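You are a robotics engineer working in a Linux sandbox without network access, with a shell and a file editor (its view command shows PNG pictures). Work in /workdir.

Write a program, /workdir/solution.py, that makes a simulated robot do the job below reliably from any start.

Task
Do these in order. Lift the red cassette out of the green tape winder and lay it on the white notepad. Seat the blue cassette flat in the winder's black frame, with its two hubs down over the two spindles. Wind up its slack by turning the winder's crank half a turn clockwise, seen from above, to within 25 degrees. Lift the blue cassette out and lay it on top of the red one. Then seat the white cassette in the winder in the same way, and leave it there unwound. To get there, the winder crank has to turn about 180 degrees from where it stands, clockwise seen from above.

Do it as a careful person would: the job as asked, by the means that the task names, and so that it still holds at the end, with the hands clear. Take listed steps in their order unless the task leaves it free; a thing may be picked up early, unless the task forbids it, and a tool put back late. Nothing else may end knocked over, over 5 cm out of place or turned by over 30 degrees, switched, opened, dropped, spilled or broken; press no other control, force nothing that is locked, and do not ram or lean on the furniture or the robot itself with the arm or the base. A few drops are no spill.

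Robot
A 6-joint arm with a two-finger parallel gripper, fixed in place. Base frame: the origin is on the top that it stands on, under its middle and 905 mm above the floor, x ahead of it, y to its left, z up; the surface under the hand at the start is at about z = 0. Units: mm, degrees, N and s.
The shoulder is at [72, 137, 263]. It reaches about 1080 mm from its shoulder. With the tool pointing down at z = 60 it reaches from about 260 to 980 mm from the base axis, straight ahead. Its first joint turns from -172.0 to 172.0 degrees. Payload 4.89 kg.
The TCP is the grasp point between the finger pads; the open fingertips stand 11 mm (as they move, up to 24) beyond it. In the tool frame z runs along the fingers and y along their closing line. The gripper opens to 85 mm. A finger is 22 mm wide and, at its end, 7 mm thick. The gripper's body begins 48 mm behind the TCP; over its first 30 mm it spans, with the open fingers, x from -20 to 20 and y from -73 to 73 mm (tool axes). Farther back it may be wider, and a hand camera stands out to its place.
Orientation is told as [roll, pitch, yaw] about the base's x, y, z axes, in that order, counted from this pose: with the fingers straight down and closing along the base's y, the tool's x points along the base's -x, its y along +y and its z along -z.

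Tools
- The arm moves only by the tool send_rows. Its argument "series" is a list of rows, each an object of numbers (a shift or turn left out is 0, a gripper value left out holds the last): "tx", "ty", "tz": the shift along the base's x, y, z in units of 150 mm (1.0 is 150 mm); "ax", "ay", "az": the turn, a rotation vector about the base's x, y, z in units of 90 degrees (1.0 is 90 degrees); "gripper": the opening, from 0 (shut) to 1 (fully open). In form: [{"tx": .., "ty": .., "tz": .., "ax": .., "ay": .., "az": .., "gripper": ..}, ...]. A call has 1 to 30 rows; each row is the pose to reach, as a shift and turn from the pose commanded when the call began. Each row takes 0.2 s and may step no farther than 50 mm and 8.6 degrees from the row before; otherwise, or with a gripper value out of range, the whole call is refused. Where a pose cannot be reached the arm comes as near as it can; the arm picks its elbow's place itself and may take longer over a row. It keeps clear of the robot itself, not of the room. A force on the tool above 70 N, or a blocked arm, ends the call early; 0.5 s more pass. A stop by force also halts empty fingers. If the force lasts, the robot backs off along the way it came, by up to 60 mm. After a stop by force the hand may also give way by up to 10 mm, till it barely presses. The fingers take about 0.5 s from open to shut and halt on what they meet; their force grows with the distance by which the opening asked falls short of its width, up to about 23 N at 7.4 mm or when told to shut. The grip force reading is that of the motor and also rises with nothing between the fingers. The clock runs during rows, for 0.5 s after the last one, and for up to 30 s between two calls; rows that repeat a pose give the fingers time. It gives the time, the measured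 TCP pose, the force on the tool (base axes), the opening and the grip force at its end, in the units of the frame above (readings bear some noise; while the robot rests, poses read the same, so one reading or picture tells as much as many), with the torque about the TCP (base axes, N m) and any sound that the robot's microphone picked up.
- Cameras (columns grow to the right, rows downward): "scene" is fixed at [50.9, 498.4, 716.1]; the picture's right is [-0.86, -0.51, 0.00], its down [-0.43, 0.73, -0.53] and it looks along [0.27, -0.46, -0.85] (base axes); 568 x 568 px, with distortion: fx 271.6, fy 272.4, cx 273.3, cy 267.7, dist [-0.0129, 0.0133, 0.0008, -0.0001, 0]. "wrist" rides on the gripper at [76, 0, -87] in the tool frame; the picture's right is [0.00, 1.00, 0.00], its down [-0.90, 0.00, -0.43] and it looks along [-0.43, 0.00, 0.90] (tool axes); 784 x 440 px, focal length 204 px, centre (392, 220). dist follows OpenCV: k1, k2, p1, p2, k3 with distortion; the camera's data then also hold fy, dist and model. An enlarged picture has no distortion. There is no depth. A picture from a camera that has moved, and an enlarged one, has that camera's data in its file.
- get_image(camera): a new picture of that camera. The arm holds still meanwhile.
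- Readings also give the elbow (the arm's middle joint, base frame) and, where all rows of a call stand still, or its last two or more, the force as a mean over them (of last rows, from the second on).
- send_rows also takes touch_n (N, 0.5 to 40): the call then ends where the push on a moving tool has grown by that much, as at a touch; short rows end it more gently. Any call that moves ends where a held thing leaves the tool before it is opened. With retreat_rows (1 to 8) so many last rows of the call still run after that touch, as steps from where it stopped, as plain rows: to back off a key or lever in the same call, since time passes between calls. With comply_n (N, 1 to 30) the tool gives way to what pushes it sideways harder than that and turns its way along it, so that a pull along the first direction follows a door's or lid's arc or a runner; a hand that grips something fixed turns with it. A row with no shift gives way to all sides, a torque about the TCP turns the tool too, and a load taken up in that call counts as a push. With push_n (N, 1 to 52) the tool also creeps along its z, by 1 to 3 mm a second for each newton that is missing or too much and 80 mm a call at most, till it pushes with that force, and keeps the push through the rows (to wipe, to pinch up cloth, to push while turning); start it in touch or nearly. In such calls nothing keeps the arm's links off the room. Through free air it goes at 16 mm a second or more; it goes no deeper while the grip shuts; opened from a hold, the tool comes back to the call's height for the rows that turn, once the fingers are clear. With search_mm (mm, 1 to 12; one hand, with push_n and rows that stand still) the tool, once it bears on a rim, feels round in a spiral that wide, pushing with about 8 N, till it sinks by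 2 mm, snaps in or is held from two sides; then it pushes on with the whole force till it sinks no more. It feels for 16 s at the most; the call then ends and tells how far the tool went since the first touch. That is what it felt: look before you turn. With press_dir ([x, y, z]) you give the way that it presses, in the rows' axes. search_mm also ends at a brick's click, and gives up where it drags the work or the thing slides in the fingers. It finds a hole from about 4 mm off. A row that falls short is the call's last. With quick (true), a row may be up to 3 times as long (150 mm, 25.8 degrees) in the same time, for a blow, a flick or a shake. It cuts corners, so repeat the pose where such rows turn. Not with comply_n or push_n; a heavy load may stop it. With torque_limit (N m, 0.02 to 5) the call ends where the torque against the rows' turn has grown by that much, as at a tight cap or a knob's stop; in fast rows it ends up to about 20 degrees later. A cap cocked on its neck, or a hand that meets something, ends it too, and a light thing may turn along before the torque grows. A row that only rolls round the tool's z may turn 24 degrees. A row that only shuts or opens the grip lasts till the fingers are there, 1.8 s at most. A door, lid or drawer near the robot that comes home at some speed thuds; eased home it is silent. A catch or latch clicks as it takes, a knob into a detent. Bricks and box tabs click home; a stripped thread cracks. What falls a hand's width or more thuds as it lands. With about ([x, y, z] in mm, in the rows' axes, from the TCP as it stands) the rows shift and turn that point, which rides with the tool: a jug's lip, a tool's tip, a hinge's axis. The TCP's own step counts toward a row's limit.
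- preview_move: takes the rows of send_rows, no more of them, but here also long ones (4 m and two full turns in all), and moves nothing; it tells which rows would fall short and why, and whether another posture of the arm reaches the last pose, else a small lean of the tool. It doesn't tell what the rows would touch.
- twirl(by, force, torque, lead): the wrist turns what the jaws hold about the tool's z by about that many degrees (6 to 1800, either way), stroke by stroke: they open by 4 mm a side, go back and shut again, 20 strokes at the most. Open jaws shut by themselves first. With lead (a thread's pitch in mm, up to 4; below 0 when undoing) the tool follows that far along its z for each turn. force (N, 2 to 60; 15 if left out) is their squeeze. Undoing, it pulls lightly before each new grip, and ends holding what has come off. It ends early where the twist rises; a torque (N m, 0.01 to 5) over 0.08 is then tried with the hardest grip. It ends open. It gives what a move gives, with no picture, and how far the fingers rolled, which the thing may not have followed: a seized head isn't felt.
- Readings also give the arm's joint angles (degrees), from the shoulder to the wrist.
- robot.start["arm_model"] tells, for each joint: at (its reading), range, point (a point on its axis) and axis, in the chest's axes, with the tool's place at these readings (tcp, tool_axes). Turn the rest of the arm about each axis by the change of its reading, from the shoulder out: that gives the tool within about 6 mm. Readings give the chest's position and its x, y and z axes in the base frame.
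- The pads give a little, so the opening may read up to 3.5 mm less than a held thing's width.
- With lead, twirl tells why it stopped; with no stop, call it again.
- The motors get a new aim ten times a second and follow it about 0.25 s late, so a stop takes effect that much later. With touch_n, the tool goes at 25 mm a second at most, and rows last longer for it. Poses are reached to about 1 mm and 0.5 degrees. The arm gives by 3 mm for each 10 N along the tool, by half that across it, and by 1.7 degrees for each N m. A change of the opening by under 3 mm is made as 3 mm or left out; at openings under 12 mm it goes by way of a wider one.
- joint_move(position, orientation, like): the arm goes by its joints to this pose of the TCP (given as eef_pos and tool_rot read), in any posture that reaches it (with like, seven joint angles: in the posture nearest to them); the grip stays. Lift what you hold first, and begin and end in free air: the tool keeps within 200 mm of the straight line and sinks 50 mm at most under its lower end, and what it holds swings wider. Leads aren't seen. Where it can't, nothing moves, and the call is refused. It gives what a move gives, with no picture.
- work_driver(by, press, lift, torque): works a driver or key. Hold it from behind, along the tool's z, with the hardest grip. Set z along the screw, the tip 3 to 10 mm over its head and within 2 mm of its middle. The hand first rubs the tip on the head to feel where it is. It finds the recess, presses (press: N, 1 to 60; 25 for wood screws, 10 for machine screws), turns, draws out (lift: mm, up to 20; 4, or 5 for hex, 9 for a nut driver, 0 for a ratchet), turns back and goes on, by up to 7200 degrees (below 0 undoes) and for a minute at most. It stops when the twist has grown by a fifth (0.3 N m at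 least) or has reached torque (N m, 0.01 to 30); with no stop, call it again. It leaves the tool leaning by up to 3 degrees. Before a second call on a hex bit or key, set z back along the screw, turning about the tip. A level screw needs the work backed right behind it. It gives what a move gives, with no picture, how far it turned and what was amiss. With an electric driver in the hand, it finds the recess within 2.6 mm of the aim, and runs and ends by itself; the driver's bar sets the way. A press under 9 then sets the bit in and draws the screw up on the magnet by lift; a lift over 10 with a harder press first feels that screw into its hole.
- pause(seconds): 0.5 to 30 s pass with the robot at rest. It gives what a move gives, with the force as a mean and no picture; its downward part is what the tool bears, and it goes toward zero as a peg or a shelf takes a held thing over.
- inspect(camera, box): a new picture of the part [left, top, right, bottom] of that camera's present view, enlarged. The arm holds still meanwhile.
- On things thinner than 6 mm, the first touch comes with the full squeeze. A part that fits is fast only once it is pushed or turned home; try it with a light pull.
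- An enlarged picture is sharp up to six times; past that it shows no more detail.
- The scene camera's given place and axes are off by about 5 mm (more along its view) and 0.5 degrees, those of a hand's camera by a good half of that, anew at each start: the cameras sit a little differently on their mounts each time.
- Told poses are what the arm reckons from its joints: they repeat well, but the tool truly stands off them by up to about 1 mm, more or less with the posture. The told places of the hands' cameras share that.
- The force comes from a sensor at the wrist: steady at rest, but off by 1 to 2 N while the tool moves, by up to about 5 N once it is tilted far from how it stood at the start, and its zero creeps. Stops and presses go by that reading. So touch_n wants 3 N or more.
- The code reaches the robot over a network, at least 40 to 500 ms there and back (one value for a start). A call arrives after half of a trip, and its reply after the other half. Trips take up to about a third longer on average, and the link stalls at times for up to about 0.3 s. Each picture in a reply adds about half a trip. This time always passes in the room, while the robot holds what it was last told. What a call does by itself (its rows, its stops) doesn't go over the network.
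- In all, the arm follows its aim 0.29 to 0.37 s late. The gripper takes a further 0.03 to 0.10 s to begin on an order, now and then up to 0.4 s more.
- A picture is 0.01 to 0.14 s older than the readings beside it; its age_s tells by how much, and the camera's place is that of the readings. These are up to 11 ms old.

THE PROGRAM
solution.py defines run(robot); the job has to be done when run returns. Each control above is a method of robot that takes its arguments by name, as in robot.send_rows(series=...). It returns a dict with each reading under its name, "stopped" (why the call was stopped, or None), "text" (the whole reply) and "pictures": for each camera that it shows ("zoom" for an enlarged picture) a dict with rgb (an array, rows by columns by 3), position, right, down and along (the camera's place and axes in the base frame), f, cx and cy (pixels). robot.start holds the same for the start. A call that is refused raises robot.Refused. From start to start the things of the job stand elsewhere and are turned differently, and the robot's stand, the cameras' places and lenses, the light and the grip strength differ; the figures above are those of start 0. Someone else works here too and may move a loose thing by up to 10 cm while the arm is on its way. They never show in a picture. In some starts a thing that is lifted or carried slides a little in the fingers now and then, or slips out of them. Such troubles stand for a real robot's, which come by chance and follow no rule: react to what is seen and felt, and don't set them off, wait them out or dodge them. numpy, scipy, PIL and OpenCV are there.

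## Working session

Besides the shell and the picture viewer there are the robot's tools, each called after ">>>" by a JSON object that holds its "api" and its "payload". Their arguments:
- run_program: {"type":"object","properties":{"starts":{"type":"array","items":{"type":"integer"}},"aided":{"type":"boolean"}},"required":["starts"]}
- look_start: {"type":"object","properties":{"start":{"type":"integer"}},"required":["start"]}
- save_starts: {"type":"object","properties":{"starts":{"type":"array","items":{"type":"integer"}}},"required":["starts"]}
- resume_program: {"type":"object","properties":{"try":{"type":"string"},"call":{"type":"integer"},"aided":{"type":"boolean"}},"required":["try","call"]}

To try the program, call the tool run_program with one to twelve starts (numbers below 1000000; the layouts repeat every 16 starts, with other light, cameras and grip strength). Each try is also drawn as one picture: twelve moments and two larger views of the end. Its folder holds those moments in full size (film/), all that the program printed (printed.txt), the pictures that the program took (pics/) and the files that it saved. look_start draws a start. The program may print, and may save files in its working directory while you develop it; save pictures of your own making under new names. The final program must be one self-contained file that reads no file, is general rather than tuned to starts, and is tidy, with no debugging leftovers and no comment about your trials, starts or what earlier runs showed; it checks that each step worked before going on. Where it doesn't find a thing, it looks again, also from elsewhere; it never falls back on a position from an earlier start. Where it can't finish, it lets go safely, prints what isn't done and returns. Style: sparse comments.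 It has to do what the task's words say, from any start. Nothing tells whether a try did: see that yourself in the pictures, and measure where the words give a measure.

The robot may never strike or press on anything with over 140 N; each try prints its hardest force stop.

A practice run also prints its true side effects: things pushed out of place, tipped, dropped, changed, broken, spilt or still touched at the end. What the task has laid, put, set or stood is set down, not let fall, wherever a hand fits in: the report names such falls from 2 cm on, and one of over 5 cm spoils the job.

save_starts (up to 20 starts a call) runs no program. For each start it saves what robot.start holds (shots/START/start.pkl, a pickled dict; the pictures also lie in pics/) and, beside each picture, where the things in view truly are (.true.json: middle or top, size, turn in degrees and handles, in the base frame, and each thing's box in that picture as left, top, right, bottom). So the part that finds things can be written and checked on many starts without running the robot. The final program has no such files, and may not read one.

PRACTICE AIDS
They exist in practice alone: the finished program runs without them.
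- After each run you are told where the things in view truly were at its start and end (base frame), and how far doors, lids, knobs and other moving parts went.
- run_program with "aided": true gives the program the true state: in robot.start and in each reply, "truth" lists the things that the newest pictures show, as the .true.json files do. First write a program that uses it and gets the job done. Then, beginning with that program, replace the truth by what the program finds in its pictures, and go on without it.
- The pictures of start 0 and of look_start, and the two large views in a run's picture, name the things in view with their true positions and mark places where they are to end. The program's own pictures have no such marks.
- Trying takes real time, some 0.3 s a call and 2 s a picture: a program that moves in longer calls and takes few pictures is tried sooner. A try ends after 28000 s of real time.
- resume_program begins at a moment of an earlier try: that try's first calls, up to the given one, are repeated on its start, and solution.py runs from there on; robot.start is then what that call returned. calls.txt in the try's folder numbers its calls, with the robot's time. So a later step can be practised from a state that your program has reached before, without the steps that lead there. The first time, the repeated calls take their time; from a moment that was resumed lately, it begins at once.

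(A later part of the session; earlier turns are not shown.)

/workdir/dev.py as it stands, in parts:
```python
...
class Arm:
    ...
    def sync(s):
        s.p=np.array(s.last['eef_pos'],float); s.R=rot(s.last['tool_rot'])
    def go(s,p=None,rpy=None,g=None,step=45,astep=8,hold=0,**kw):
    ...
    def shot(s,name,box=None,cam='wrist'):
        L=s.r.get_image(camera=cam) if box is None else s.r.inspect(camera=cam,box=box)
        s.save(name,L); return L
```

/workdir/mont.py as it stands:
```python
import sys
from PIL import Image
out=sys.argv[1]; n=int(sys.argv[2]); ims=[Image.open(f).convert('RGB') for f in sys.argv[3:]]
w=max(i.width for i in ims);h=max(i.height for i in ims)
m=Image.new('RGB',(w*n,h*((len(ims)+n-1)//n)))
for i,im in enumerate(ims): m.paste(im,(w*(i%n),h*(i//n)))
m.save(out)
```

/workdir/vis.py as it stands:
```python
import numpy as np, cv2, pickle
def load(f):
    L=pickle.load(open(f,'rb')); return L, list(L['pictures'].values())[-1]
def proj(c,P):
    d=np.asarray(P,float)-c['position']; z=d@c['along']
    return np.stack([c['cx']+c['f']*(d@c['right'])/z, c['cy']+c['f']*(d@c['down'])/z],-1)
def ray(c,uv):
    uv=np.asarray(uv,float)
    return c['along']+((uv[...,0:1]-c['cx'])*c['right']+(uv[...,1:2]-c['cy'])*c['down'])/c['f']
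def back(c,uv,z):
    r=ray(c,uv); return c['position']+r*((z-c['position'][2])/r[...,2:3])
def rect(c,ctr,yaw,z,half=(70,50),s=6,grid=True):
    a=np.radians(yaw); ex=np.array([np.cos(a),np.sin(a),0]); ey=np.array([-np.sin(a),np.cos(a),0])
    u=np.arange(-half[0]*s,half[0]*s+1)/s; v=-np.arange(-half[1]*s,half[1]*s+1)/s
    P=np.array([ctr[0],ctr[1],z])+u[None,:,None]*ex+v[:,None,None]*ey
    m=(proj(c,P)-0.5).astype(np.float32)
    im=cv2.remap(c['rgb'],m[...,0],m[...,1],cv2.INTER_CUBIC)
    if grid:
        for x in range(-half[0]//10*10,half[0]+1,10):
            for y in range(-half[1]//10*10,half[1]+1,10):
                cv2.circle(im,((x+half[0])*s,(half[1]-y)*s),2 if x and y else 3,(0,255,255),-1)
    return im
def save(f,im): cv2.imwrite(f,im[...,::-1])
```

>>> {"api": "resume_program", "payload": {"try": "runs/004_start0", "call": 21}}

```text
start 0: the program ran to its end; ended at 42 s after 20 calls; force stops 0; side effects: cassette was dropped, not set down; cassette was let fall 9 cm into its place; picture: runs/005_start0/film.png
truly, at the start (base frame, mm): cassette middle [520.0, -200.0, 45.0], turned 180.0 degrees; notepad middle [335.0, 51.0, 8.0], turned -21.0 degrees; cassette middle [555.0, 32.0, 5.0], turned 39.0 degrees; winder tape well top [520.0, -200.0, 40.0], turned 180.0 degrees; winder crank middle [515.0, -110.0, 47.0], turned to 0.0 degrees (shut 0.0, open 360.0); cassette middle [748.0, 73.0, 5.0], turned 109.0 degrees; tape winder middle [520.0, -150.0, 24.0], turned 180.0 degrees
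truly, at the end (base frame, mm): cassette middle [334.0, 52.0, 125.0], turned 159.0 degrees; notepad middle [335.0, 51.0, 8.0], turned -21.0 degrees; cassette middle [555.0, 32.0, 5.0], turned 39.0 degrees; winder crank middle [515.0, -110.0, 47.0], turned to -0.0 degrees (shut 0.0, open 360.0); cassette middle [748.0, 73.0, 5.0], turned 109.0 degrees; tape winder middle [520.0, -150.0, 24.0], turned 180.0 degrees; computer keyboard middle [215.0, -200.0, 13.0], turned 180.0 degrees; chair seat middle [256.0, 156.0, -228.0], turned to -0.0 degrees (shut 0.0, open 360.0); mixer power switch middle [385.0, -380.0, 134.0], turned to -0.0 degrees (shut 0.0, open 48.0)
truly, parts that move: winder crank turns from 0 (shut) to 360 (open) degrees: 0 at the start, 0 to 0 on the way, -0 at the end; mixer mute switch turns from 0 (shut) to 48 (open) degrees: -0 at the start, -0 to -0 on the way, -0 at the end; mixer phones knob turns from 0 (shut) to 270 (open) degrees: 67.5 at the start, 67.5 to 67.5 on the way, 67.5 at the end; mixer echo knob turns from 0 (shut) to 270 (open) degrees: 0 at the start, 0 to 0 on the way, 0 at the end; mixer bass knob turns from 0 (shut) to 270 (open) degrees: 135 at the start, 135 to 135 on the way, 135 at the end; mixer treble knob turns from 0 (shut) to 270 (open) degrees: 135 at the start, 135 to 135 on the way, 135 at the end; mixer looper knob turns from 0 (shut) to 270 (open) degrees: 0 at the start, 0 to 0 on the way, 0 at the end; mixer master knob turns from 0 (shut) to 270 (open) degrees: 0 at the start, 0 to 0 on the way, 0 at the end
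t the robot's body; short by 35.0 mm and 8.0 degrees; another posture of the arm reaches the last pose)
[260, 9, 40] [0, 0, -90] would fall short: row 1, 2 (row 1: the arm would meet the robot's body; short by 35.0 mm and 28.0 degrees; another posture of the arm reaches the last pose)
[260, 9, 40] [0, 0, -170] would fall short: row 1, 2 (row 1: the arm would meet the robot's body; short by 35.0 mm and 61.0 degrees; another posture of the arm reaches the last pose)
[260, 9, 40] [0, 0, 90] would fall short: row 1, 2 (row 1: the arm would meet the robot's body; short by 35.0 mm and 45.0 degrees; another posture of the arm reaches the last pose)
[230, 9, 40] [0, 0, 0] would fall short: row 1, 2 (row 1: the arm would meet the robot's body; short by 65.0 mm and 12.0 degrees; no clear posture reaches the last pose from here; it does with the tool turned by [-11.0, 11.0, 0.0] degrees about the base axes)
[230, 9, 40] [0, 0, -90] would fall short: row 1, 2 (row 1: the arm would meet the robot's body; short by 64.0 mm and 40.0 degrees; no clear posture reaches the last pose from here; it does with the tool turned by [-11.0, 11.0, 0.0] degrees about the base axes)
[230, 9, 40] [0, 0, -170] would fall short: row 1, 2 (row 1: the arm would meet the robot's body; short by 64.0 mm and 85.0 degrees; no clear posture reaches the last pose from here; it does with the tool turned by [-12.0, 9.0, 0.0] degrees about the base axes)
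[230, 9, 40] [0, 0, 90] would fall short: row 1, 2 (row 1: the arm would meet the robot's body; short by 64.0 mm and 63.0 degrees; no clear posture reaches the last pose from here; it does with the tool turned by [-11.0, 11.0, 0.0] degrees about the base axes)
[208, 9, 40] [0, 0, 0] would fall short: row 1, 2 (row 1: the arm would meet the robot's body; short by 86.0 mm and 14.0 degrees; no clear posture reaches the last pose from here)
[208, 9, 40] [0, 0, -90] would fall short: row 1, 2 (row 1: the arm would meet the robot's body; short by 85.0 mm and 44.0 degrees; no clear posture reaches the last pose from here)
[208, 9, 40] [0, 0, -170] would fall short: row 1, 2 (row 1: the arm would meet the robot's body; short by 85.0 mm and 95.0 degrees; no clear posture reaches the last pose from here; it does with the tool turned by [-12.0, 9.0, 0.0] degrees about the base axes)
[208, 9, 40] [0, 0, 90] would fall short: row 1, 2 (row 1: the arm would meet the robot's body; short by 85.0 mm and 71.0 degrees; no clear posture reaches the last pose from here)
```

```bash
cd /workdir; d=$(ls -d runs/* | tail -1); cat $d/printed.txt
```

```text
go [334.7  51.3  20.3] [  0.2  -0.  -21. ] -> [334.9, 51.9, 44.7] [0.2, 0.0, -20.9] F [0.1, -0.1, 0.5] T [0.02, 0.02, 0.0] w 62.7 22.5 t 32.4 None []
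clock: 32.4
eef_pos: [334.9, 51.9, 44.7]
tool_rot: [0.2, 0.0, -20.9]
force: [0.1, -0.1, 0.5]
torque: [0.02, 0.02, 0.0]
width: 62.7
finger_force: 22.5
joint angles: [-18.1, 13.5, 0.0, 159.8, 173.3, 89.8, 2.8]
elbow: [156.1, -24.1, 676.0]
out of reach, approached as far as the arm can: row 1 (row 1: the arm would meet the robot's body; short by 25.0 mm and 0.0 degrees)
joints allow a turn about the tool's z of: [170.0, -170.0]
chest position: [-0.1, 0.1, 262.9]
chest axes: [[1.0, 0.0, 0.0], [0.0, 1.0, 0.0], [0.0, 0.0, 1.0]]
go [334.7  51.3 120.3] [  0.2  -0.  -21. ] -> [334.4, 51.9, 145.1] [0.2, 0.0, -20.9] F [-0.6, -0.4, -1.1] T [0.04, -0.07, -0.02] w 62.7 22.8 t 35.4 None []
[335, 51, 40] [0, 0, -21] every row is in reach
{'stopped': None, 'text': 'every row is in reach', 'every row is in reach': '', 'pictures': {}}
[300, 9, 40] [0, 0, 0] would fall short: row 2 (row 2: the arm would meet the robot's body; short by 96.0 mm and 0.0 degrees; another posture of the arm reaches the last pose)
[300, 9, 40] [0, 0, -90] would fall short: row 2 (row 2: the arm would meet the robot's body; short by 96.0 mm and 0.0 degrees; another posture of the arm reaches the last pose)
[300, 9, 40] [0, 0, -170] would fall short: row 2 (row 2: the arm would meet the robot's body; short by 96.0 mm and 0.0 degrees; another posture of the arm reaches the last pose)
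[300, 9, 40] [0, 0, 90] would fall short: row 2 (row 2: the arm would meet the robot's body; short by 98.0 mm and 0.0 degrees; another posture of the arm reaches the last pose)
[260, 9, 40] [0, 0, 0] would fall short: row 1, 2 (row 1: the arm would meet the robot's body; short by 35.0 mm and 8.0 degrees; another posture of the arm reaches the last pose)
[260, 9, 40] [0, 0, -90] would fall short: row 1, 2 (row 1: the arm would meet the robot's body; short by 35.0 mm and 28.0 degrees; another posture of the arm reaches the last pose)
[260, 9, 40] [0, 0, -170] would fall short: row 1, 2 (row 1: the arm would meet the robot's body; short by 35.0 mm and 61.0 degrees; another posture of the arm reaches the last pose)
[260, 9, 40] [0, 0, 90] would fall short: row 1, 2 (row 1: the arm would meet the robot's body; short by 35.0 mm and 45.0 degrees; another posture of the arm reaches the last pose)
[230, 9, 40] [0, 0, 0] would fall short: row 1, 2 (row 1: the arm would meet the robot's body; short by 65.0 mm and 12.0 degrees; no clear posture reaches the last pose from here; it does with the tool turned by [-11.0, 11.0, 0.0] degrees about the base axes)
[230, 9, 40] [0, 0, -90] would fall short: row 1, 2 (row 1: the arm would meet the robot's body; short by 64.0 mm and 40.0 degrees; no clear posture reaches the last pose from here; it does with the tool turned by [-11.0, 11.0, 0.0] degrees about the base axes)
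[230, 9, 40] [0, 0, -170] would fall short: row 1, 2 (row 1: the arm would meet the robot's body; short by 64.0 mm and 85.0 degrees; no clear posture reaches the last pose from here; it does with the tool turned by [-12.0, 9.0, 0.0] degrees about the base axes)
[230, 9, 40] [0, 0, 90] would fall short: row 1, 2 (row 1: the arm would meet the robot's body; short by 64.0 mm and 63.0 degrees; no clear posture reaches the last pose from here; it does with the tool turned by [-11.0, 11.0, 0.0] degrees about the base axes)
[208, 9, 40] [0, 0, 0] would fall short: row 1, 2 (row 1: the arm would meet the robot's body; short by 86.0 mm and 14.0 degrees; no clear posture reaches the last pose from here)
[208, 9, 40] [0, 0, -90] would fall short: row 1, 2 (row 1: the arm would meet the robot's body; short by 85.0 mm and 44.0 degrees; no clear posture reaches the last pose from here)
[208, 9, 40] [0, 0, -170] would fall short: row 1, 2 (row 1: the arm would meet the robot's body; short by 85.0 mm and 95.0 degrees; no clear posture reaches the last pose from here; it does with the tool turned by [-12.0, 9.0, 0.0] degrees about the base axes)
[208, 9, 40] [0, 0, 90] would fall short: row 1, 2 (row 1: the arm would meet the robot's body; short by 85.0 mm and 71.0 degrees; no clear posture reaches the last pose from here)
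```

```bash
cd /workdir; cat > solution.py <<'E'
import sys; sys.path.insert(0,'/workdir')
from dev import *
def lean(yaw,th): return Rot.from_euler('z',yaw,degrees=True)*Rot.from_euler('y',th,degrees=True)
def run(robot):
    a=Arm(robot)
    a.go([400,0,200],[0,0,0])
    def pv(P,R):
        rv=(R*a.R.inv()).as_rotvec(degrees=True); rows=[]
        for p in P:
            d=np.array(p)-a.p
            rows.append(dict(tx=d[0]/150,ty=d[1]/150,tz=d[2]/150,ax=rv[0]/90,ay=rv[1]/90,az=rv[2]/90))
        return robot.preview_move(series=rows)['text']
    for yaw,sg in ((0,1),(-30,1),(30,1),(-170,-1)):
      for th in (0,10,15,20,25,30):
        out=[]
        for z in (40,100):
            lo,hi=150,400; why=''
            while hi-lo>3:
                m=(lo+hi)/2
                t=pv([[400,0,150],[400,0,z],[m,0,z]],lean(yaw,sg*th))
                if t.startswith('every'): hi=m
                else: lo=m; why=t
            out.append((z,round(hi),why[18:70]))
        print(yaw,th,out)
    a.go([330,0,200],[0,25,0]); a.shot('a')
    a.go([330,120,200],[0,25,0]); a.shot('b')
    a.go([330,-100,140],[0,35,0]); a.shot('c')
    a.go([300,0,90],[0,30,0]); a.shot('d')
    a.shot('e',[284,0,568,568],'scene')
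E
```

```text
(no output)
```

>>> {"api": "run_program", "payload": {"starts": [6]}}

```text
start 6: the program ran to its end; ended at 67 s after 346 calls; force stops 0; side effects: none; picture: runs/006_start6/film.png
truly, at the start (base frame, mm): cassette middle [520.0, -200.0, 45.0], turned 180.0 degrees; notepad middle [208.0, 9.0, 8.0], turned -18.0 degrees; cassette middle [479.0, 27.0, 5.0], turned 117.0 degrees; winder tape well top [520.0, -200.0, 40.0], turned 180.0 degrees; winder crank middle [515.0, -110.0, 47.0], turned to 0.0 degrees (shut 0.0, open 360.0); cassette middle [720.0, 34.0, 5.0], turned -74.0 degrees; tape winder middle [520.0, -150.0, 24.0], turned 180.0 degrees; mixer power switch middle [385.0, -380.0, 134.0], turned to -0.0 degrees (shut 0.0, open 48.0); mixer mute switch middle [535.0, -391.0, 146.0], turned to -0.0 degrees (shut 0.0, open 48.0); mixer treble knob middle [466.0, -430.0, 182.0], turned to 135.0 degrees (shut 0.0, open 270.0); mixer echo knob middle [502.0, -430.0, 182.0], turned to 0.0 degrees (shut 0.0, open 270.0); mixer master knob middle [395.0, -427.0, 179.0], turned to 0.0 degrees (shut 0.0, open 270.0); mixer phones knob middle [538.0, -430.0, 182.0], turned to 67.5 degrees (shut 0.0, open 270.0); mixer bass knob middle [574.0, -430.0, 182.0], turned to 135.0 degrees (shut 0.0, open 270.0); mixer looper knob middle [610.0, -430.0, 182.0], turned to 0.0 degrees (shut 0.0, open 270.0); computer keyboard middle [215.0, -200.0, 13.0], turned 180.0 degrees
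truly, at the end (base frame, mm): cassette middle [520.0, -200.0, 45.0], turned 180.0 degrees; notepad middle [208.0, 9.0, 8.0], turned -18.0 degrees; cassette middle [479.0, 27.0, 5.0], turned 117.0 degrees; winder tape well top [520.0, -200.0, 40.0], turned 180.0 degrees; winder crank middle [515.0, -110.0, 47.0], turned to 0.0 degrees (shut 0.0, open 360.0); cassette middle [720.0, 34.0, 5.0], turned -74.0 degrees; computer keyboard middle [215.0, -200.0, 13.0], turned 180.0 degrees; tape winder middle [520.0, -150.0, 24.0], turned 180.0 degrees; chair seat middle [256.0, 156.0, -228.0], turned to -0.0 degrees (shut 0.0, open 360.0); card reader copy button middle [140.0, -362.0, 31.0], slid to -0.0 (shut 0.0, open 4.0); card reader middle [180.0, -380.0, 20.0], turned -180.0 degrees; mixer master knob middle [395.0, -427.0, 179.0], turned to 0.0 degrees (shut 0.0, open 270.0)
truly, parts that move: winder crank turns from 0 (shut) to 360 (open) degrees: 0 at the start, 0 to 0 on the way, 0 at the end; mixer power switch turns from 0 (shut) to 48 (open) degrees: -0 at the start, -0 to -0 on the way, -0 at the end; mixer mute switch turns from 0 (shut) to 48 (open) degrees: -0 at the start, -0 to -0 on the way, -0 at the end; mixer treble knob turns from 0 (shut) to 270 (open) degrees: 135 at the start, 135 to 135 on the way, 135 at the end; mixer echo knob turns from 0 (shut) to 270 (open) degrees: 0 at the start, 0 to 0 on the way, 0 at the end; mixer master knob turns from 0 (shut) to 270 (open) degrees: 0 at the start, 0 to 0 on the way, 0 at the end; mixer phones knob turns from 0 (shut) to 270 (open) degrees: 67.5 at the start, 67.5 to 67.5 on the way, 67.5 at the end; mixer bass knob turns from 0 (shut) to 270 (open) degrees: 135 at the start, 135 to 135 on the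 way, 135 at the end
, (100, 228, "row 3 (row 3: the arm would meet the robot's body; s")]
-30 30 [(40, 218, "row 3 (row 3: the arm would meet the robot's body; s"), (100, 214, "row 3 (row 3: the arm would meet the robot's body; s")]
30 0 [(40, 339, "row 3 (row 3: the arm would meet the robot's body; s"), (100, 324, "row 3 (row 3: the arm would meet the robot's body; s")]
30 10 [(40, 298, "row 3 (row 3: the arm would meet the robot's body; s"), (100, 285, "row 3 (row 3: the arm would meet the robot's body; s")]
30 15 [(40, 279, "row 3 (row 3: the arm would meet the robot's body; s"), (100, 263, "row 3 (row 3: the arm would meet the robot's body; s")]
30 20 [(40, 259, "row 3 (row 3: the arm would meet the robot's body; s"), (100, 244, "row 3 (row 3: the arm would meet the robot's body; s")]
30 25 [(40, 242, "row 3 (row 3: the arm would meet the robot's body; s"), (100, 224, "row 3 (row 3: the arm would meet the robot's body; s")]
30 30 [(40, 222, "row 3 (row 3: the arm would meet the robot's body; s"), (100, 205, "row 3 (row 3: the arm would meet the robot's body; s")]
-170 0 [(40, 339, "row 3 (row 3: the arm would meet the robot's body; s"), (100, 324, "row 3 (row 3: the arm would meet the robot's body; s")]
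-170 10 [(40, 295, "row 3 (row 3: the arm would meet the robot's body; s"), (100, 277, "row 3 (row 3: the arm would meet the robot's body; s")]
-170 15 [(40, 273, "row 3 (row 3: the arm would meet the robot's body; s"), (100, 255, "row 3 (row 3: the arm would meet the robot's body; s")]
-170 20 [(40, 255, "row 3 (row 3: the arm would meet the robot's body; s"), (100, 232, "row 3 (row 3: the arm would meet the robot's body; s")]
-170 25 [(40, 234, "row 3 (row 3: the arm would meet the robot's body; s"), (100, 212, "row 3 (row 3: the arm would meet the robot's body; s")]
-170 30 [(40, 212, "row 3 (row 3: the arm would meet the robot's body; s"), (100, 189, "row 3 (row 3: the arm would meet the robot's body; s")]
go [330.   0. 200.] [ 0. 25.  0.] -> [330.7, 0.1, 200.3] [0.0, 24.9, 0.0] F [0.7, -0.5, 1.1] T [0.11, 0.01, -0.05] w 85.1 0.0 t 60.0 None []
go [330. 120. 200.] [ 0. 25.  0.] -> [330.1, 120.3, 199.7] [-0.3, 25.0, 0.0] F [0.7, -0.3, 1.0] T [0.1, 0.01, -0.04] w 85.1 0.1 t 61.9 None []
go [ 330. -100.  140.] [ 0. 35.  0.] -> [330.0, -99.3, 140.1] [0.3, 35.0, -0.2] F [0.6, -1.1, 1.3] T [0.16, -0.06, -0.08] w 85.1 0.0 t 64.2 None []
go [300.   0.  90.] [ 0. 30.  0.] -> [300.0, 0.5, 90.0] [0.1, 30.0, 0.0] F [0.9, -0.8, 1.8] T [0.13, -0.06, -0.06] w 85.1 0.0 t 66.0 None []
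```

```bash
cd /workdir; d=$(ls -d runs/* | tail -1); cat $d/printed.txt|cut -c1-200;  python3 mont.py /tmp/m.png 2 $(ls $d/pics/*.png | grep -v 000_ | tail -8)
```

```text
go [400.   0. 200.] [0. 0. 0.] -> [399.8, 0.4, 200.2] [0.0, -0.1, 0.1] F [0.3, 0.0, 0.7] T [0.01, 0.01, -0.02] w 85.1 0.0 t 1.6 None []
0 0 [(40, 339, "row 3 (row 3: the arm would meet the robot's body; s"), (100, 324, "row 3 (row 3: the arm would meet the robot's body; s")]
0 10 [(40, 295, "row 3 (row 3: the arm would meet the robot's body; s"), (100, 275, "row 3 (row 3: the arm would meet the robot's body; s")]
0 15 [(40, 273, "row 3 (row 3: the arm would meet the robot's body; s"), (100, 254, "row 3 (row 3: the arm would meet the robot's body; s")]
0 20 [(40, 254, "row 3 (row 3: the arm would meet the robot's body; s"), (100, 228, "row 3 (row 3: the arm would meet the robot's body; s")]
0 25 [(40, 230, "row 3 (row 3: the arm would meet the robot's body; s"), (100, 209, "row 3 (row 3: the arm would meet the robot's body; s")]
0 30 [(40, 211, "row 3 (row 3: the arm would meet the robot's body; s"), (100, 185, "row 3 (row 3: the arm would meet the robot's body; s")]
-30 0 [(40, 339, "row 3 (row 3: the arm would meet the robot's body; s"), (100, 324, "row 3 (row 3: the arm would meet the robot's body; s")]
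-30 10 [(40, 298, "row 3 (row 3: the arm would meet the robot's body; s"), (100, 279, "row 3 (row 3: the arm would meet the robot's body; s")]
-30 15 [(40, 279, "row 3 (row 3: the arm would meet the robot's body; s"), (100, 255, "row 3 (row 3: the arm would meet the robot's body; s")]
-30 20 [(40, 259, "row 3 (row 3: the arm would meet the robot's body; s"), (100, 240, "row 3 (row 3: the arm would meet the robot's body; s")]
-30 25 [(40, 238, "row 3 (row 3: the arm would meet the robot's body; s"), (100, 228, "row 3 (row 3: the arm would meet the robot's body; s")]
-30 30 [(40, 218, "row 3 (row 3: the arm would meet the robot's body; s"), (100, 214, "row 3 (row 3: the arm would meet the robot's body; s")]
30 0 [(40, 339, "row 3 (row 3: the arm would meet the robot's body; s"), (100, 324, "row 3 (row 3: the arm would meet the robot's body; s")]
30 10 [(40, 298, "row 3 (row 3: the arm would meet the robot's body; s"), (100, 285, "row 3 (row 3: the arm would meet the robot's body; s")]
30 15 [(40, 279, "row 3 (row 3: the arm would meet the robot's body; s"), (100, 263, "row 3 (row 3: the arm would meet the robot's body; s")]
30 20 [(40, 259, "row 3 (row 3: the arm would meet the robot's body; s"), (100, 244, "row 3 (row 3: the arm would meet the robot's body; s")]
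30 25 [(40, 242, "row 3 (row 3: the arm would meet the robot's body; s"), (100, 224, "row 3 (row 3: the arm would meet the robot's body; s")]
30 30 [(40, 222, "row 3 (row 3: the arm would meet the robot's body; s"), (100, 205, "row 3 (row 3: the arm would meet the robot's body; s")]
-170 0 [(40, 339, "row 3 (row 3: the arm would meet the robot's body; s"), (100, 324, "row 3 (row 3: the arm would meet the robot's body; s")]
-170 10 [(40, 295, "row 3 (row 3: the arm would meet the robot's body; s"), (100, 277, "row 3 (row 3: the arm would meet the robot's body; s")]
-170 15 [(40, 273, "row 3 (row 3: the arm would meet the robot's body; s"), (100, 255, "row 3 (row 3: the arm would meet the robot's body; s")]
-170 20 [(40, 255, "row 3 (row 3: the arm would meet the robot's body; s"), (100, 232, "row 3 (row 3: the arm would meet the robot's body; s")]
-170 25 [(40, 234, "row 3 (row 3: the arm would meet the robot's body; s"), (100, 212, "row 3 (row 3: the arm would meet the robot's body; s")]
-170 30 [(40, 212, "row 3 (row 3: the arm would meet the robot's body; s"), (100, 189, "row 3 (row 3: the arm would meet the robot's body; s")]
go [330.   0. 200.] [ 0. 25.  0.] -> [330.7, 0.1, 200.3] [0.0, 24.9, 0.0] F [0.7, -0.5, 1.1] T [0.11, 0.01, -0.05] w 85.1 0.0 t 60.0 None []
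go [330. 120. 200.] [ 0. 25.  0.] -> [330.1, 120.3, 199.7] [-0.3, 25.0, 0.0] F [0.7, -0.3, 1.0] T [0.1, 0.01, -0.04] w 85.1 0.1 t 61.9 None []
go [ 330. -100.  140.] [ 0. 35.  0.] -> [330.0, -99.3, 140.1] [0.3, 35.0, -0.2] F [0.6, -1.1, 1.3] T [0.16, -0.06, -0.08] w 85.1 0.0 t 64.2 None []
go [300.   0.  90.] [ 0. 30.  0.] -> [300.0, 0.5, 90.0] [0.1, 30.0, 0.0] F [0.9, -0.8, 1.8] T [0.13, -0.06, -0.06] w 85.1 0.0 t 66.0 None []
```

View /tmp/m.png

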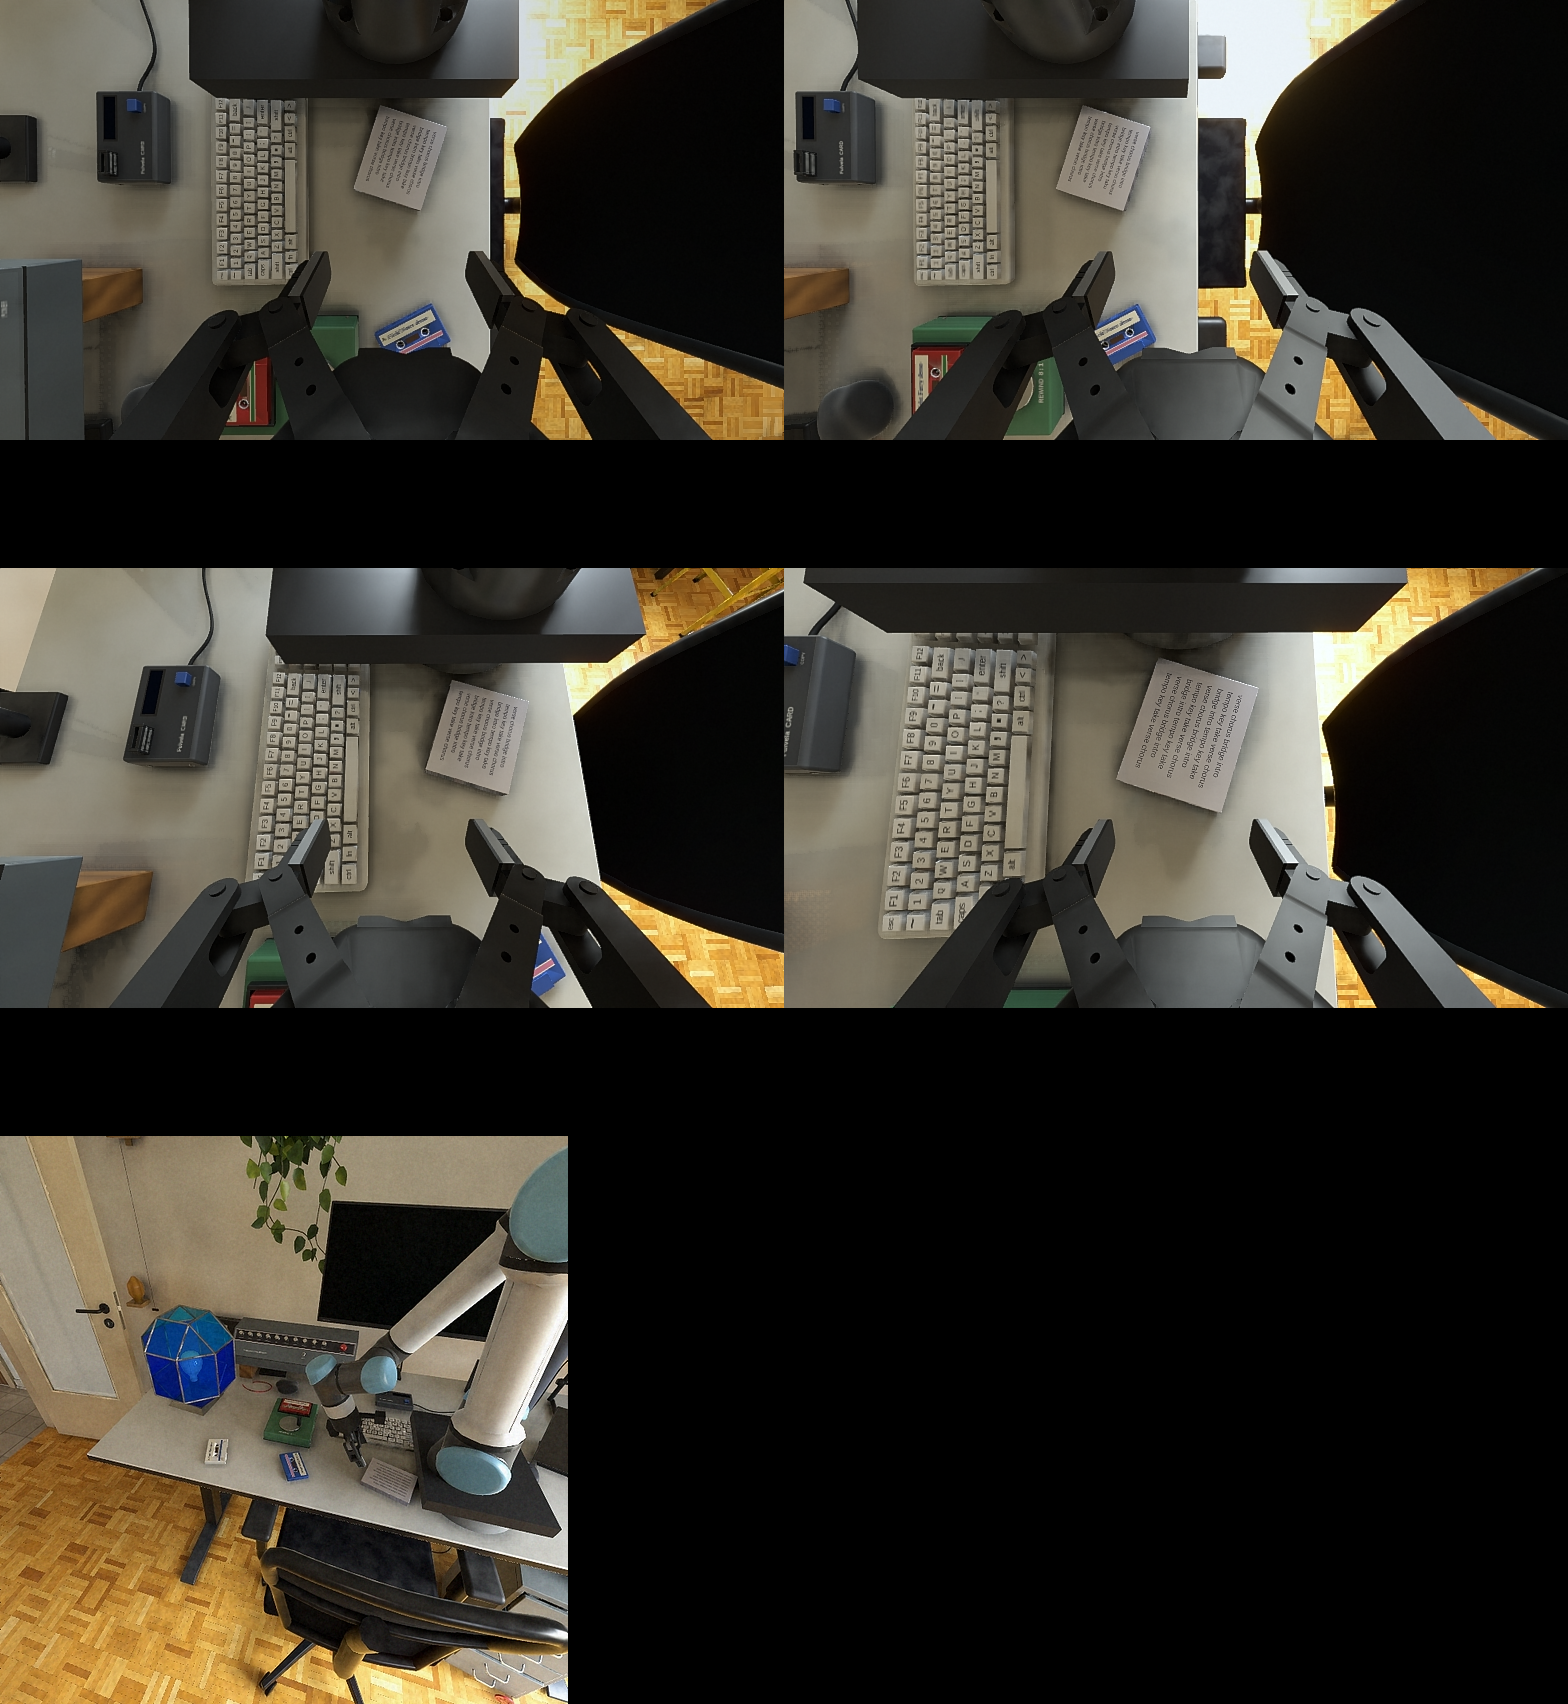

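```bash
cd /workdir; cat > tri.py <<'E'
from vis import *
def tri(obs):
    A=np.zeros((3,3));b=np.zeros(3)
    for c,uv in obs:
        r=ray(c,uv);r/=np.linalg.norm(r);M=np.eye(3)-np.outer(r,r);A+=M;b+=M@c['position']
    return np.linalg.solve(A,b)
if __name__=='__main__':
    r='runs/006_start6/'
    a,b,c,d=[load(r+k+'.pkl')[1] for k in 'abcd']
    print('plate top +y',tri([(a,(519,79)),(b,(405,79)),(c,(646,66)),(d,(624,15))]))
    print('plate bot +y',tri([(a,(502,97)),(b,(403,97)),(c,(608,94)),(d,(540,64))]))
    print('plate top -y',tri([(a,(189,78)),(b,(74,78)),(c,(266,66)),(d,(20,14))]))
    print('chair',tri([(a,(514,147)),(b,(470,147))]),tri([(a,(640,333)),(b,(560,333))]))
E
python3 tri.py
cat > solution.py <<'E'
import sys; sys.path.insert(0,'/workdir')
from dev import *
def run(robot):
    a=Arm(robot)
    def up(p):
        a.go(a.p+[0,0,12]); a.sync(); a.go(p)
    a.go([640,-150,150],[0,0,-90],g=0.8)
    for gap in (28,24,20,16,12):
        x=595+gap+34
        a.go([x,-150,70],[0,0,-90])
        a.go([x,-150,22],touch_n=3); print('   gap',gap)
        up([x,-150,70])
    a.go([640,-150,130],[0,0,0],g=0)
    a.go([520+53.5+9,-200,90],[0,0,0])
    a.go([520+53.5+9,-200,55],touch_n=3); print('   frame')
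    up([582,-200,90])
    a.go([520+53.5+9,-150,90],[0,0,0])
    a.go([520+53.5+9,-150,55],touch_n=3); print('   top')
    up([582,-150,90])
    a.go([582,-150,130])
    for th,off in ((15,20),(25,0),(25,20),(30,30)):
        s,c=np.sin(np.radians(th)),np.cos(np.radians(th))
        x=520+off; z=45.5+18.2*c+11*s
        a.go([x,-200,100],[0,th,0],g=.84)
        a.go([x,-200,z],touch_n=3)
        a.go(g=0,hold=2)
        a.shot('b%d_%d'%(th,off),[242,130,542,330])
        a.go([x,-200,z+45],step=10)
        a.go([x,-190,z+45]);a.go([x,-200,z+65]); a.go([x,-200,z+15])
        a.shot('c%d_%d'%(th,off),[242,130,542,330])
        a.go([x,-200,z+.5],step=4)
        a.go(g=.84,hold=2)
        a.go([x,-200,100])
E
```

```text
plate top +y [150.14183157 133.44447764  94.67094031]
plate bot +y [145.0411712  130.9146134   55.29649061]
plate top -y [ 150.89964576 -211.62520998   96.87693757]
chair [ 104.4830228   329.92602116 -242.87742482] [468.44904816 370.29137852   7.22273153]
```

>>> {"api": "run_program", "payload": {"starts": [0]}}

```text
start 0: the program ran to its end; ended at 122 s after 79 calls; force stops 0; side effects: none; picture: runs/007_start0/film.png
truly, at the start (base frame, mm): cassette middle [520.0, -200.0, 45.0], turned 180.0 degrees; notepad middle [335.0, 51.0, 8.0], turned -21.0 degrees; cassette middle [555.0, 32.0, 5.0], turned 39.0 degrees; winder tape well top [520.0, -200.0, 40.0], turned 180.0 degrees; winder crank middle [515.0, -110.0, 47.0], turned to 0.0 degrees (shut 0.0, open 360.0); cassette middle [748.0, 73.0, 5.0], turned 109.0 degrees; tape winder middle [520.0, -150.0, 24.0], turned 180.0 degrees
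truly, at the end (base frame, mm): cassette middle [519.0, -200.0, 45.0], turned -180.0 degrees; notepad middle [335.0, 51.0, 8.0], turned -21.0 degrees; cassette middle [555.0, 32.0, 5.0], turned 39.0 degrees; winder tape well top [520.0, -200.0, 40.0], turned 180.0 degrees; winder crank middle [515.0, -110.0, 47.0], turned to 0.0 degrees (shut 0.0, open 360.0); cassette middle [748.0, 73.0, 5.0], turned 109.0 degrees; tape winder middle [520.0, -150.0, 24.0], turned 180.0 degrees; furry microphone cover middle [580.0, -349.0, 21.0]; red patch lead middle [694.0, -341.0, 2.0]; mixer looper knob middle [610.0, -430.0, 182.0], turned to 0.0 degrees (shut 0.0, open 270.0); mixer mic knob middle [646.0, -430.0, 182.0], turned to 0.0 degrees (shut 0.0, open 270.0); mixer modular knob middle [682.0, -430.0, 182.0], turned to 0.0 degrees (shut 0.0, open 270.0); desk mixer middle [585.0, -470.0, 130.0], turned -180.0 degrees; mixer drums knob middle [718.0, -430.0, 182.0], turned to 0.0 degrees (shut 0.0, open 270.0); portable drive middle [665.0, -470.0, 7.0], turned -175.0 degrees; wooden block middle [400.0, -470.0, 34.0], turned 180.0 degrees
truly, parts that move: winder crank turns from 0 (shut) to 360 (open) degrees: 0 at the start, 0 to 0 on the way, 0 at the end; mixer mute switch turns from 0 (shut) to 48 (open) degrees: -0 at the start, -0 to -0 on the way, -0 at the end; mixer mic knob turns from 0 (shut) to 270 (open) degrees: 0 at the start, 0 to 0 on the way, 0 at the end; mixer looper knob turns from 0 (shut) to 270 (open) degrees: 0 at the start, 0 to 0 on the way, 0 at the end; mixer modular knob turns from 0 (shut) to 270 (open) degrees: 0 at the start, 0 to 0 on the way, 0 at the end; mixer bass knob turns from 0 (shut) to 270 (open) degrees: 135 at the start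, 135 to 135 on the way, 135 at the end; mixer drums knob turns from 0 (shut) to 270 (open) degrees: 0 at the start, 0 to 0 on the way, 0 at the end; mixer phones knob turns from 0 (shut) to 270 (open) degrees: 67.5 at the start, 67.5 to 67.5 on the way, 67.5 at the end
0.0] F [-0.2, -0.1, -1.4] T [-0.03, 0.01, -0.02] w 62.7 23.1 t 95.5 None []
go [ 540.  -190.   111.6] [ 0. 25.  0.] -> [540.5, -189.7, 111.5] [-0.2, 25.3, 0.1] F [0.4, -0.7, -1.0] T [0.07, 0.04, -0.05] w 62.7 22.6 t 96.7 None []
go [ 540.  -200.   131.6] [ 0. 25.  0.] -> [540.3, -200.1, 131.6] [-0.1, 25.2, 0.0] F [0.4, 0.5, -0.7] T [-0.07, 0.05, 0.02] w 62.7 23.1 t 97.9 None []
go [ 540.  -200.    81.6] [ 0. 25.  0.] -> [540.7, -199.8, 81.6] [-0.1, 25.3, 0.1] F [0.7, 0.3, -0.8] T [-0.06, 0.09, 0.02] w 62.7 22.7 t 99.4 None []
go [ 540.  -200.    67.1] [ 0. 25.  0.] -> [540.7, -199.9, 67.3] [-0.1, 25.3, 0.0] F [-0.2, 0.5, -0.9] T [-0.08, -0.01, 0.04] w 62.7 22.3 t 101.7 None []
go [ 540.  -200.    67.1] [ 0. 25.  0.] -> [540.7, -199.9, 67.2] [-0.1, 25.3, 0.0] F [-0.2, 0.5, -0.5] T [-0.08, 0.0, 0.04] w 71.9 0.1 t 103.5 None []
go [ 540. -200.  100.] [ 0. 25.  0.] -> [540.4, -200.0, 100.7] [-0.2, 25.2, 0.0] F [0.1, 0.5, -1.0] T [-0.09, 0.07, 0.02] w 71.9 0.2 t 104.7 None []
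go [ 550. -200.  100.] [ 0. 30.  0.] -> [550.3, -199.8, 100.4] [-0.1, 30.2, 0.0] F [0.1, 0.1, -0.9] T [-0.04, 0.05, 0.0] w 71.9 0.1 t 105.9 None []
go [ 550.  -200.    66.8] [ 0. 30.  0.] -> [550.4, -199.7, 67.0] [0.0, 30.2, 0.1] F [0.1, -0.4, 0.0] T [0.03, -0.01, -0.02] w 71.9 0.2 t 108.2 None []
go [ 550.  -200.    66.8] [ 0. 30.  0.] -> [550.5, -199.7, 67.2] [-0.1, 30.2, 0.1] F [0.1, -0.2, -0.4] T [0.0, 0.01, 0.0] w 62.7 22.8 t 110.0 None []
go [ 550.  -200.   111.8] [ 0. 30.  0.] -> [550.6, -199.6, 111.7] [0.0, 30.2, 0.1] F [0.3, -0.1, -1.5] T [-0.02, 0.09, -0.02] w 62.7 22.4 t 112.7 None []
go [ 550.  -190.   111.8] [ 0. 30.  0.] -> [550.1, -190.0, 111.6] [-0.1, 30.1, 0.1] F [0.4, 0.3, -1.5] T [-0.07, 0.08, 0.02] w 62.7 22.0 t 113.9 None []
go [ 550.  -200.   131.8] [ 0. 30.  0.] -> [550.3, -199.6, 131.8] [0.0, 30.2, 0.0] F [0.7, 0.1, -1.5] T [-0.06, 0.12, 0.01] w 62.7 22.7 t 115.1 None []
go [ 550.  -200.    81.8] [ 0. 30.  0.] -> [550.5, -199.7, 81.9] [-0.1, 30.2, 0.1] F [0.7, 0.7, -0.6] T [-0.12, 0.07, 0.05] w 62.7 22.3 t 116.5 None []
go [ 550.  -200.    67.3] [ 0. 30.  0.] -> [550.2, -199.8, 67.5] [0.0, 30.2, 0.1] F [-0.2, 0.5, -0.7] T [-0.09, -0.02, 0.05] w 62.7 22.8 t 118.8 None []
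go [ 550.  -200.    67.3] [ 0. 30.  0.] -> [550.2, -199.7, 67.5] [0.0, 30.2, 0.1] F [-0.3, 0.3, -0.4] T [-0.06, -0.03, 0.04] w 71.9 0.1 t 120.7 None []
go [ 550. -200.  100.] [ 0. 30.  0.] -> [550.4, -199.8, 100.1] [-0.1, 30.1, 0.0] F [0.1, 0.4, -0.9] T [-0.07, 0.06, 0.02] w 71.9 0.2 t 121.8 None []
```

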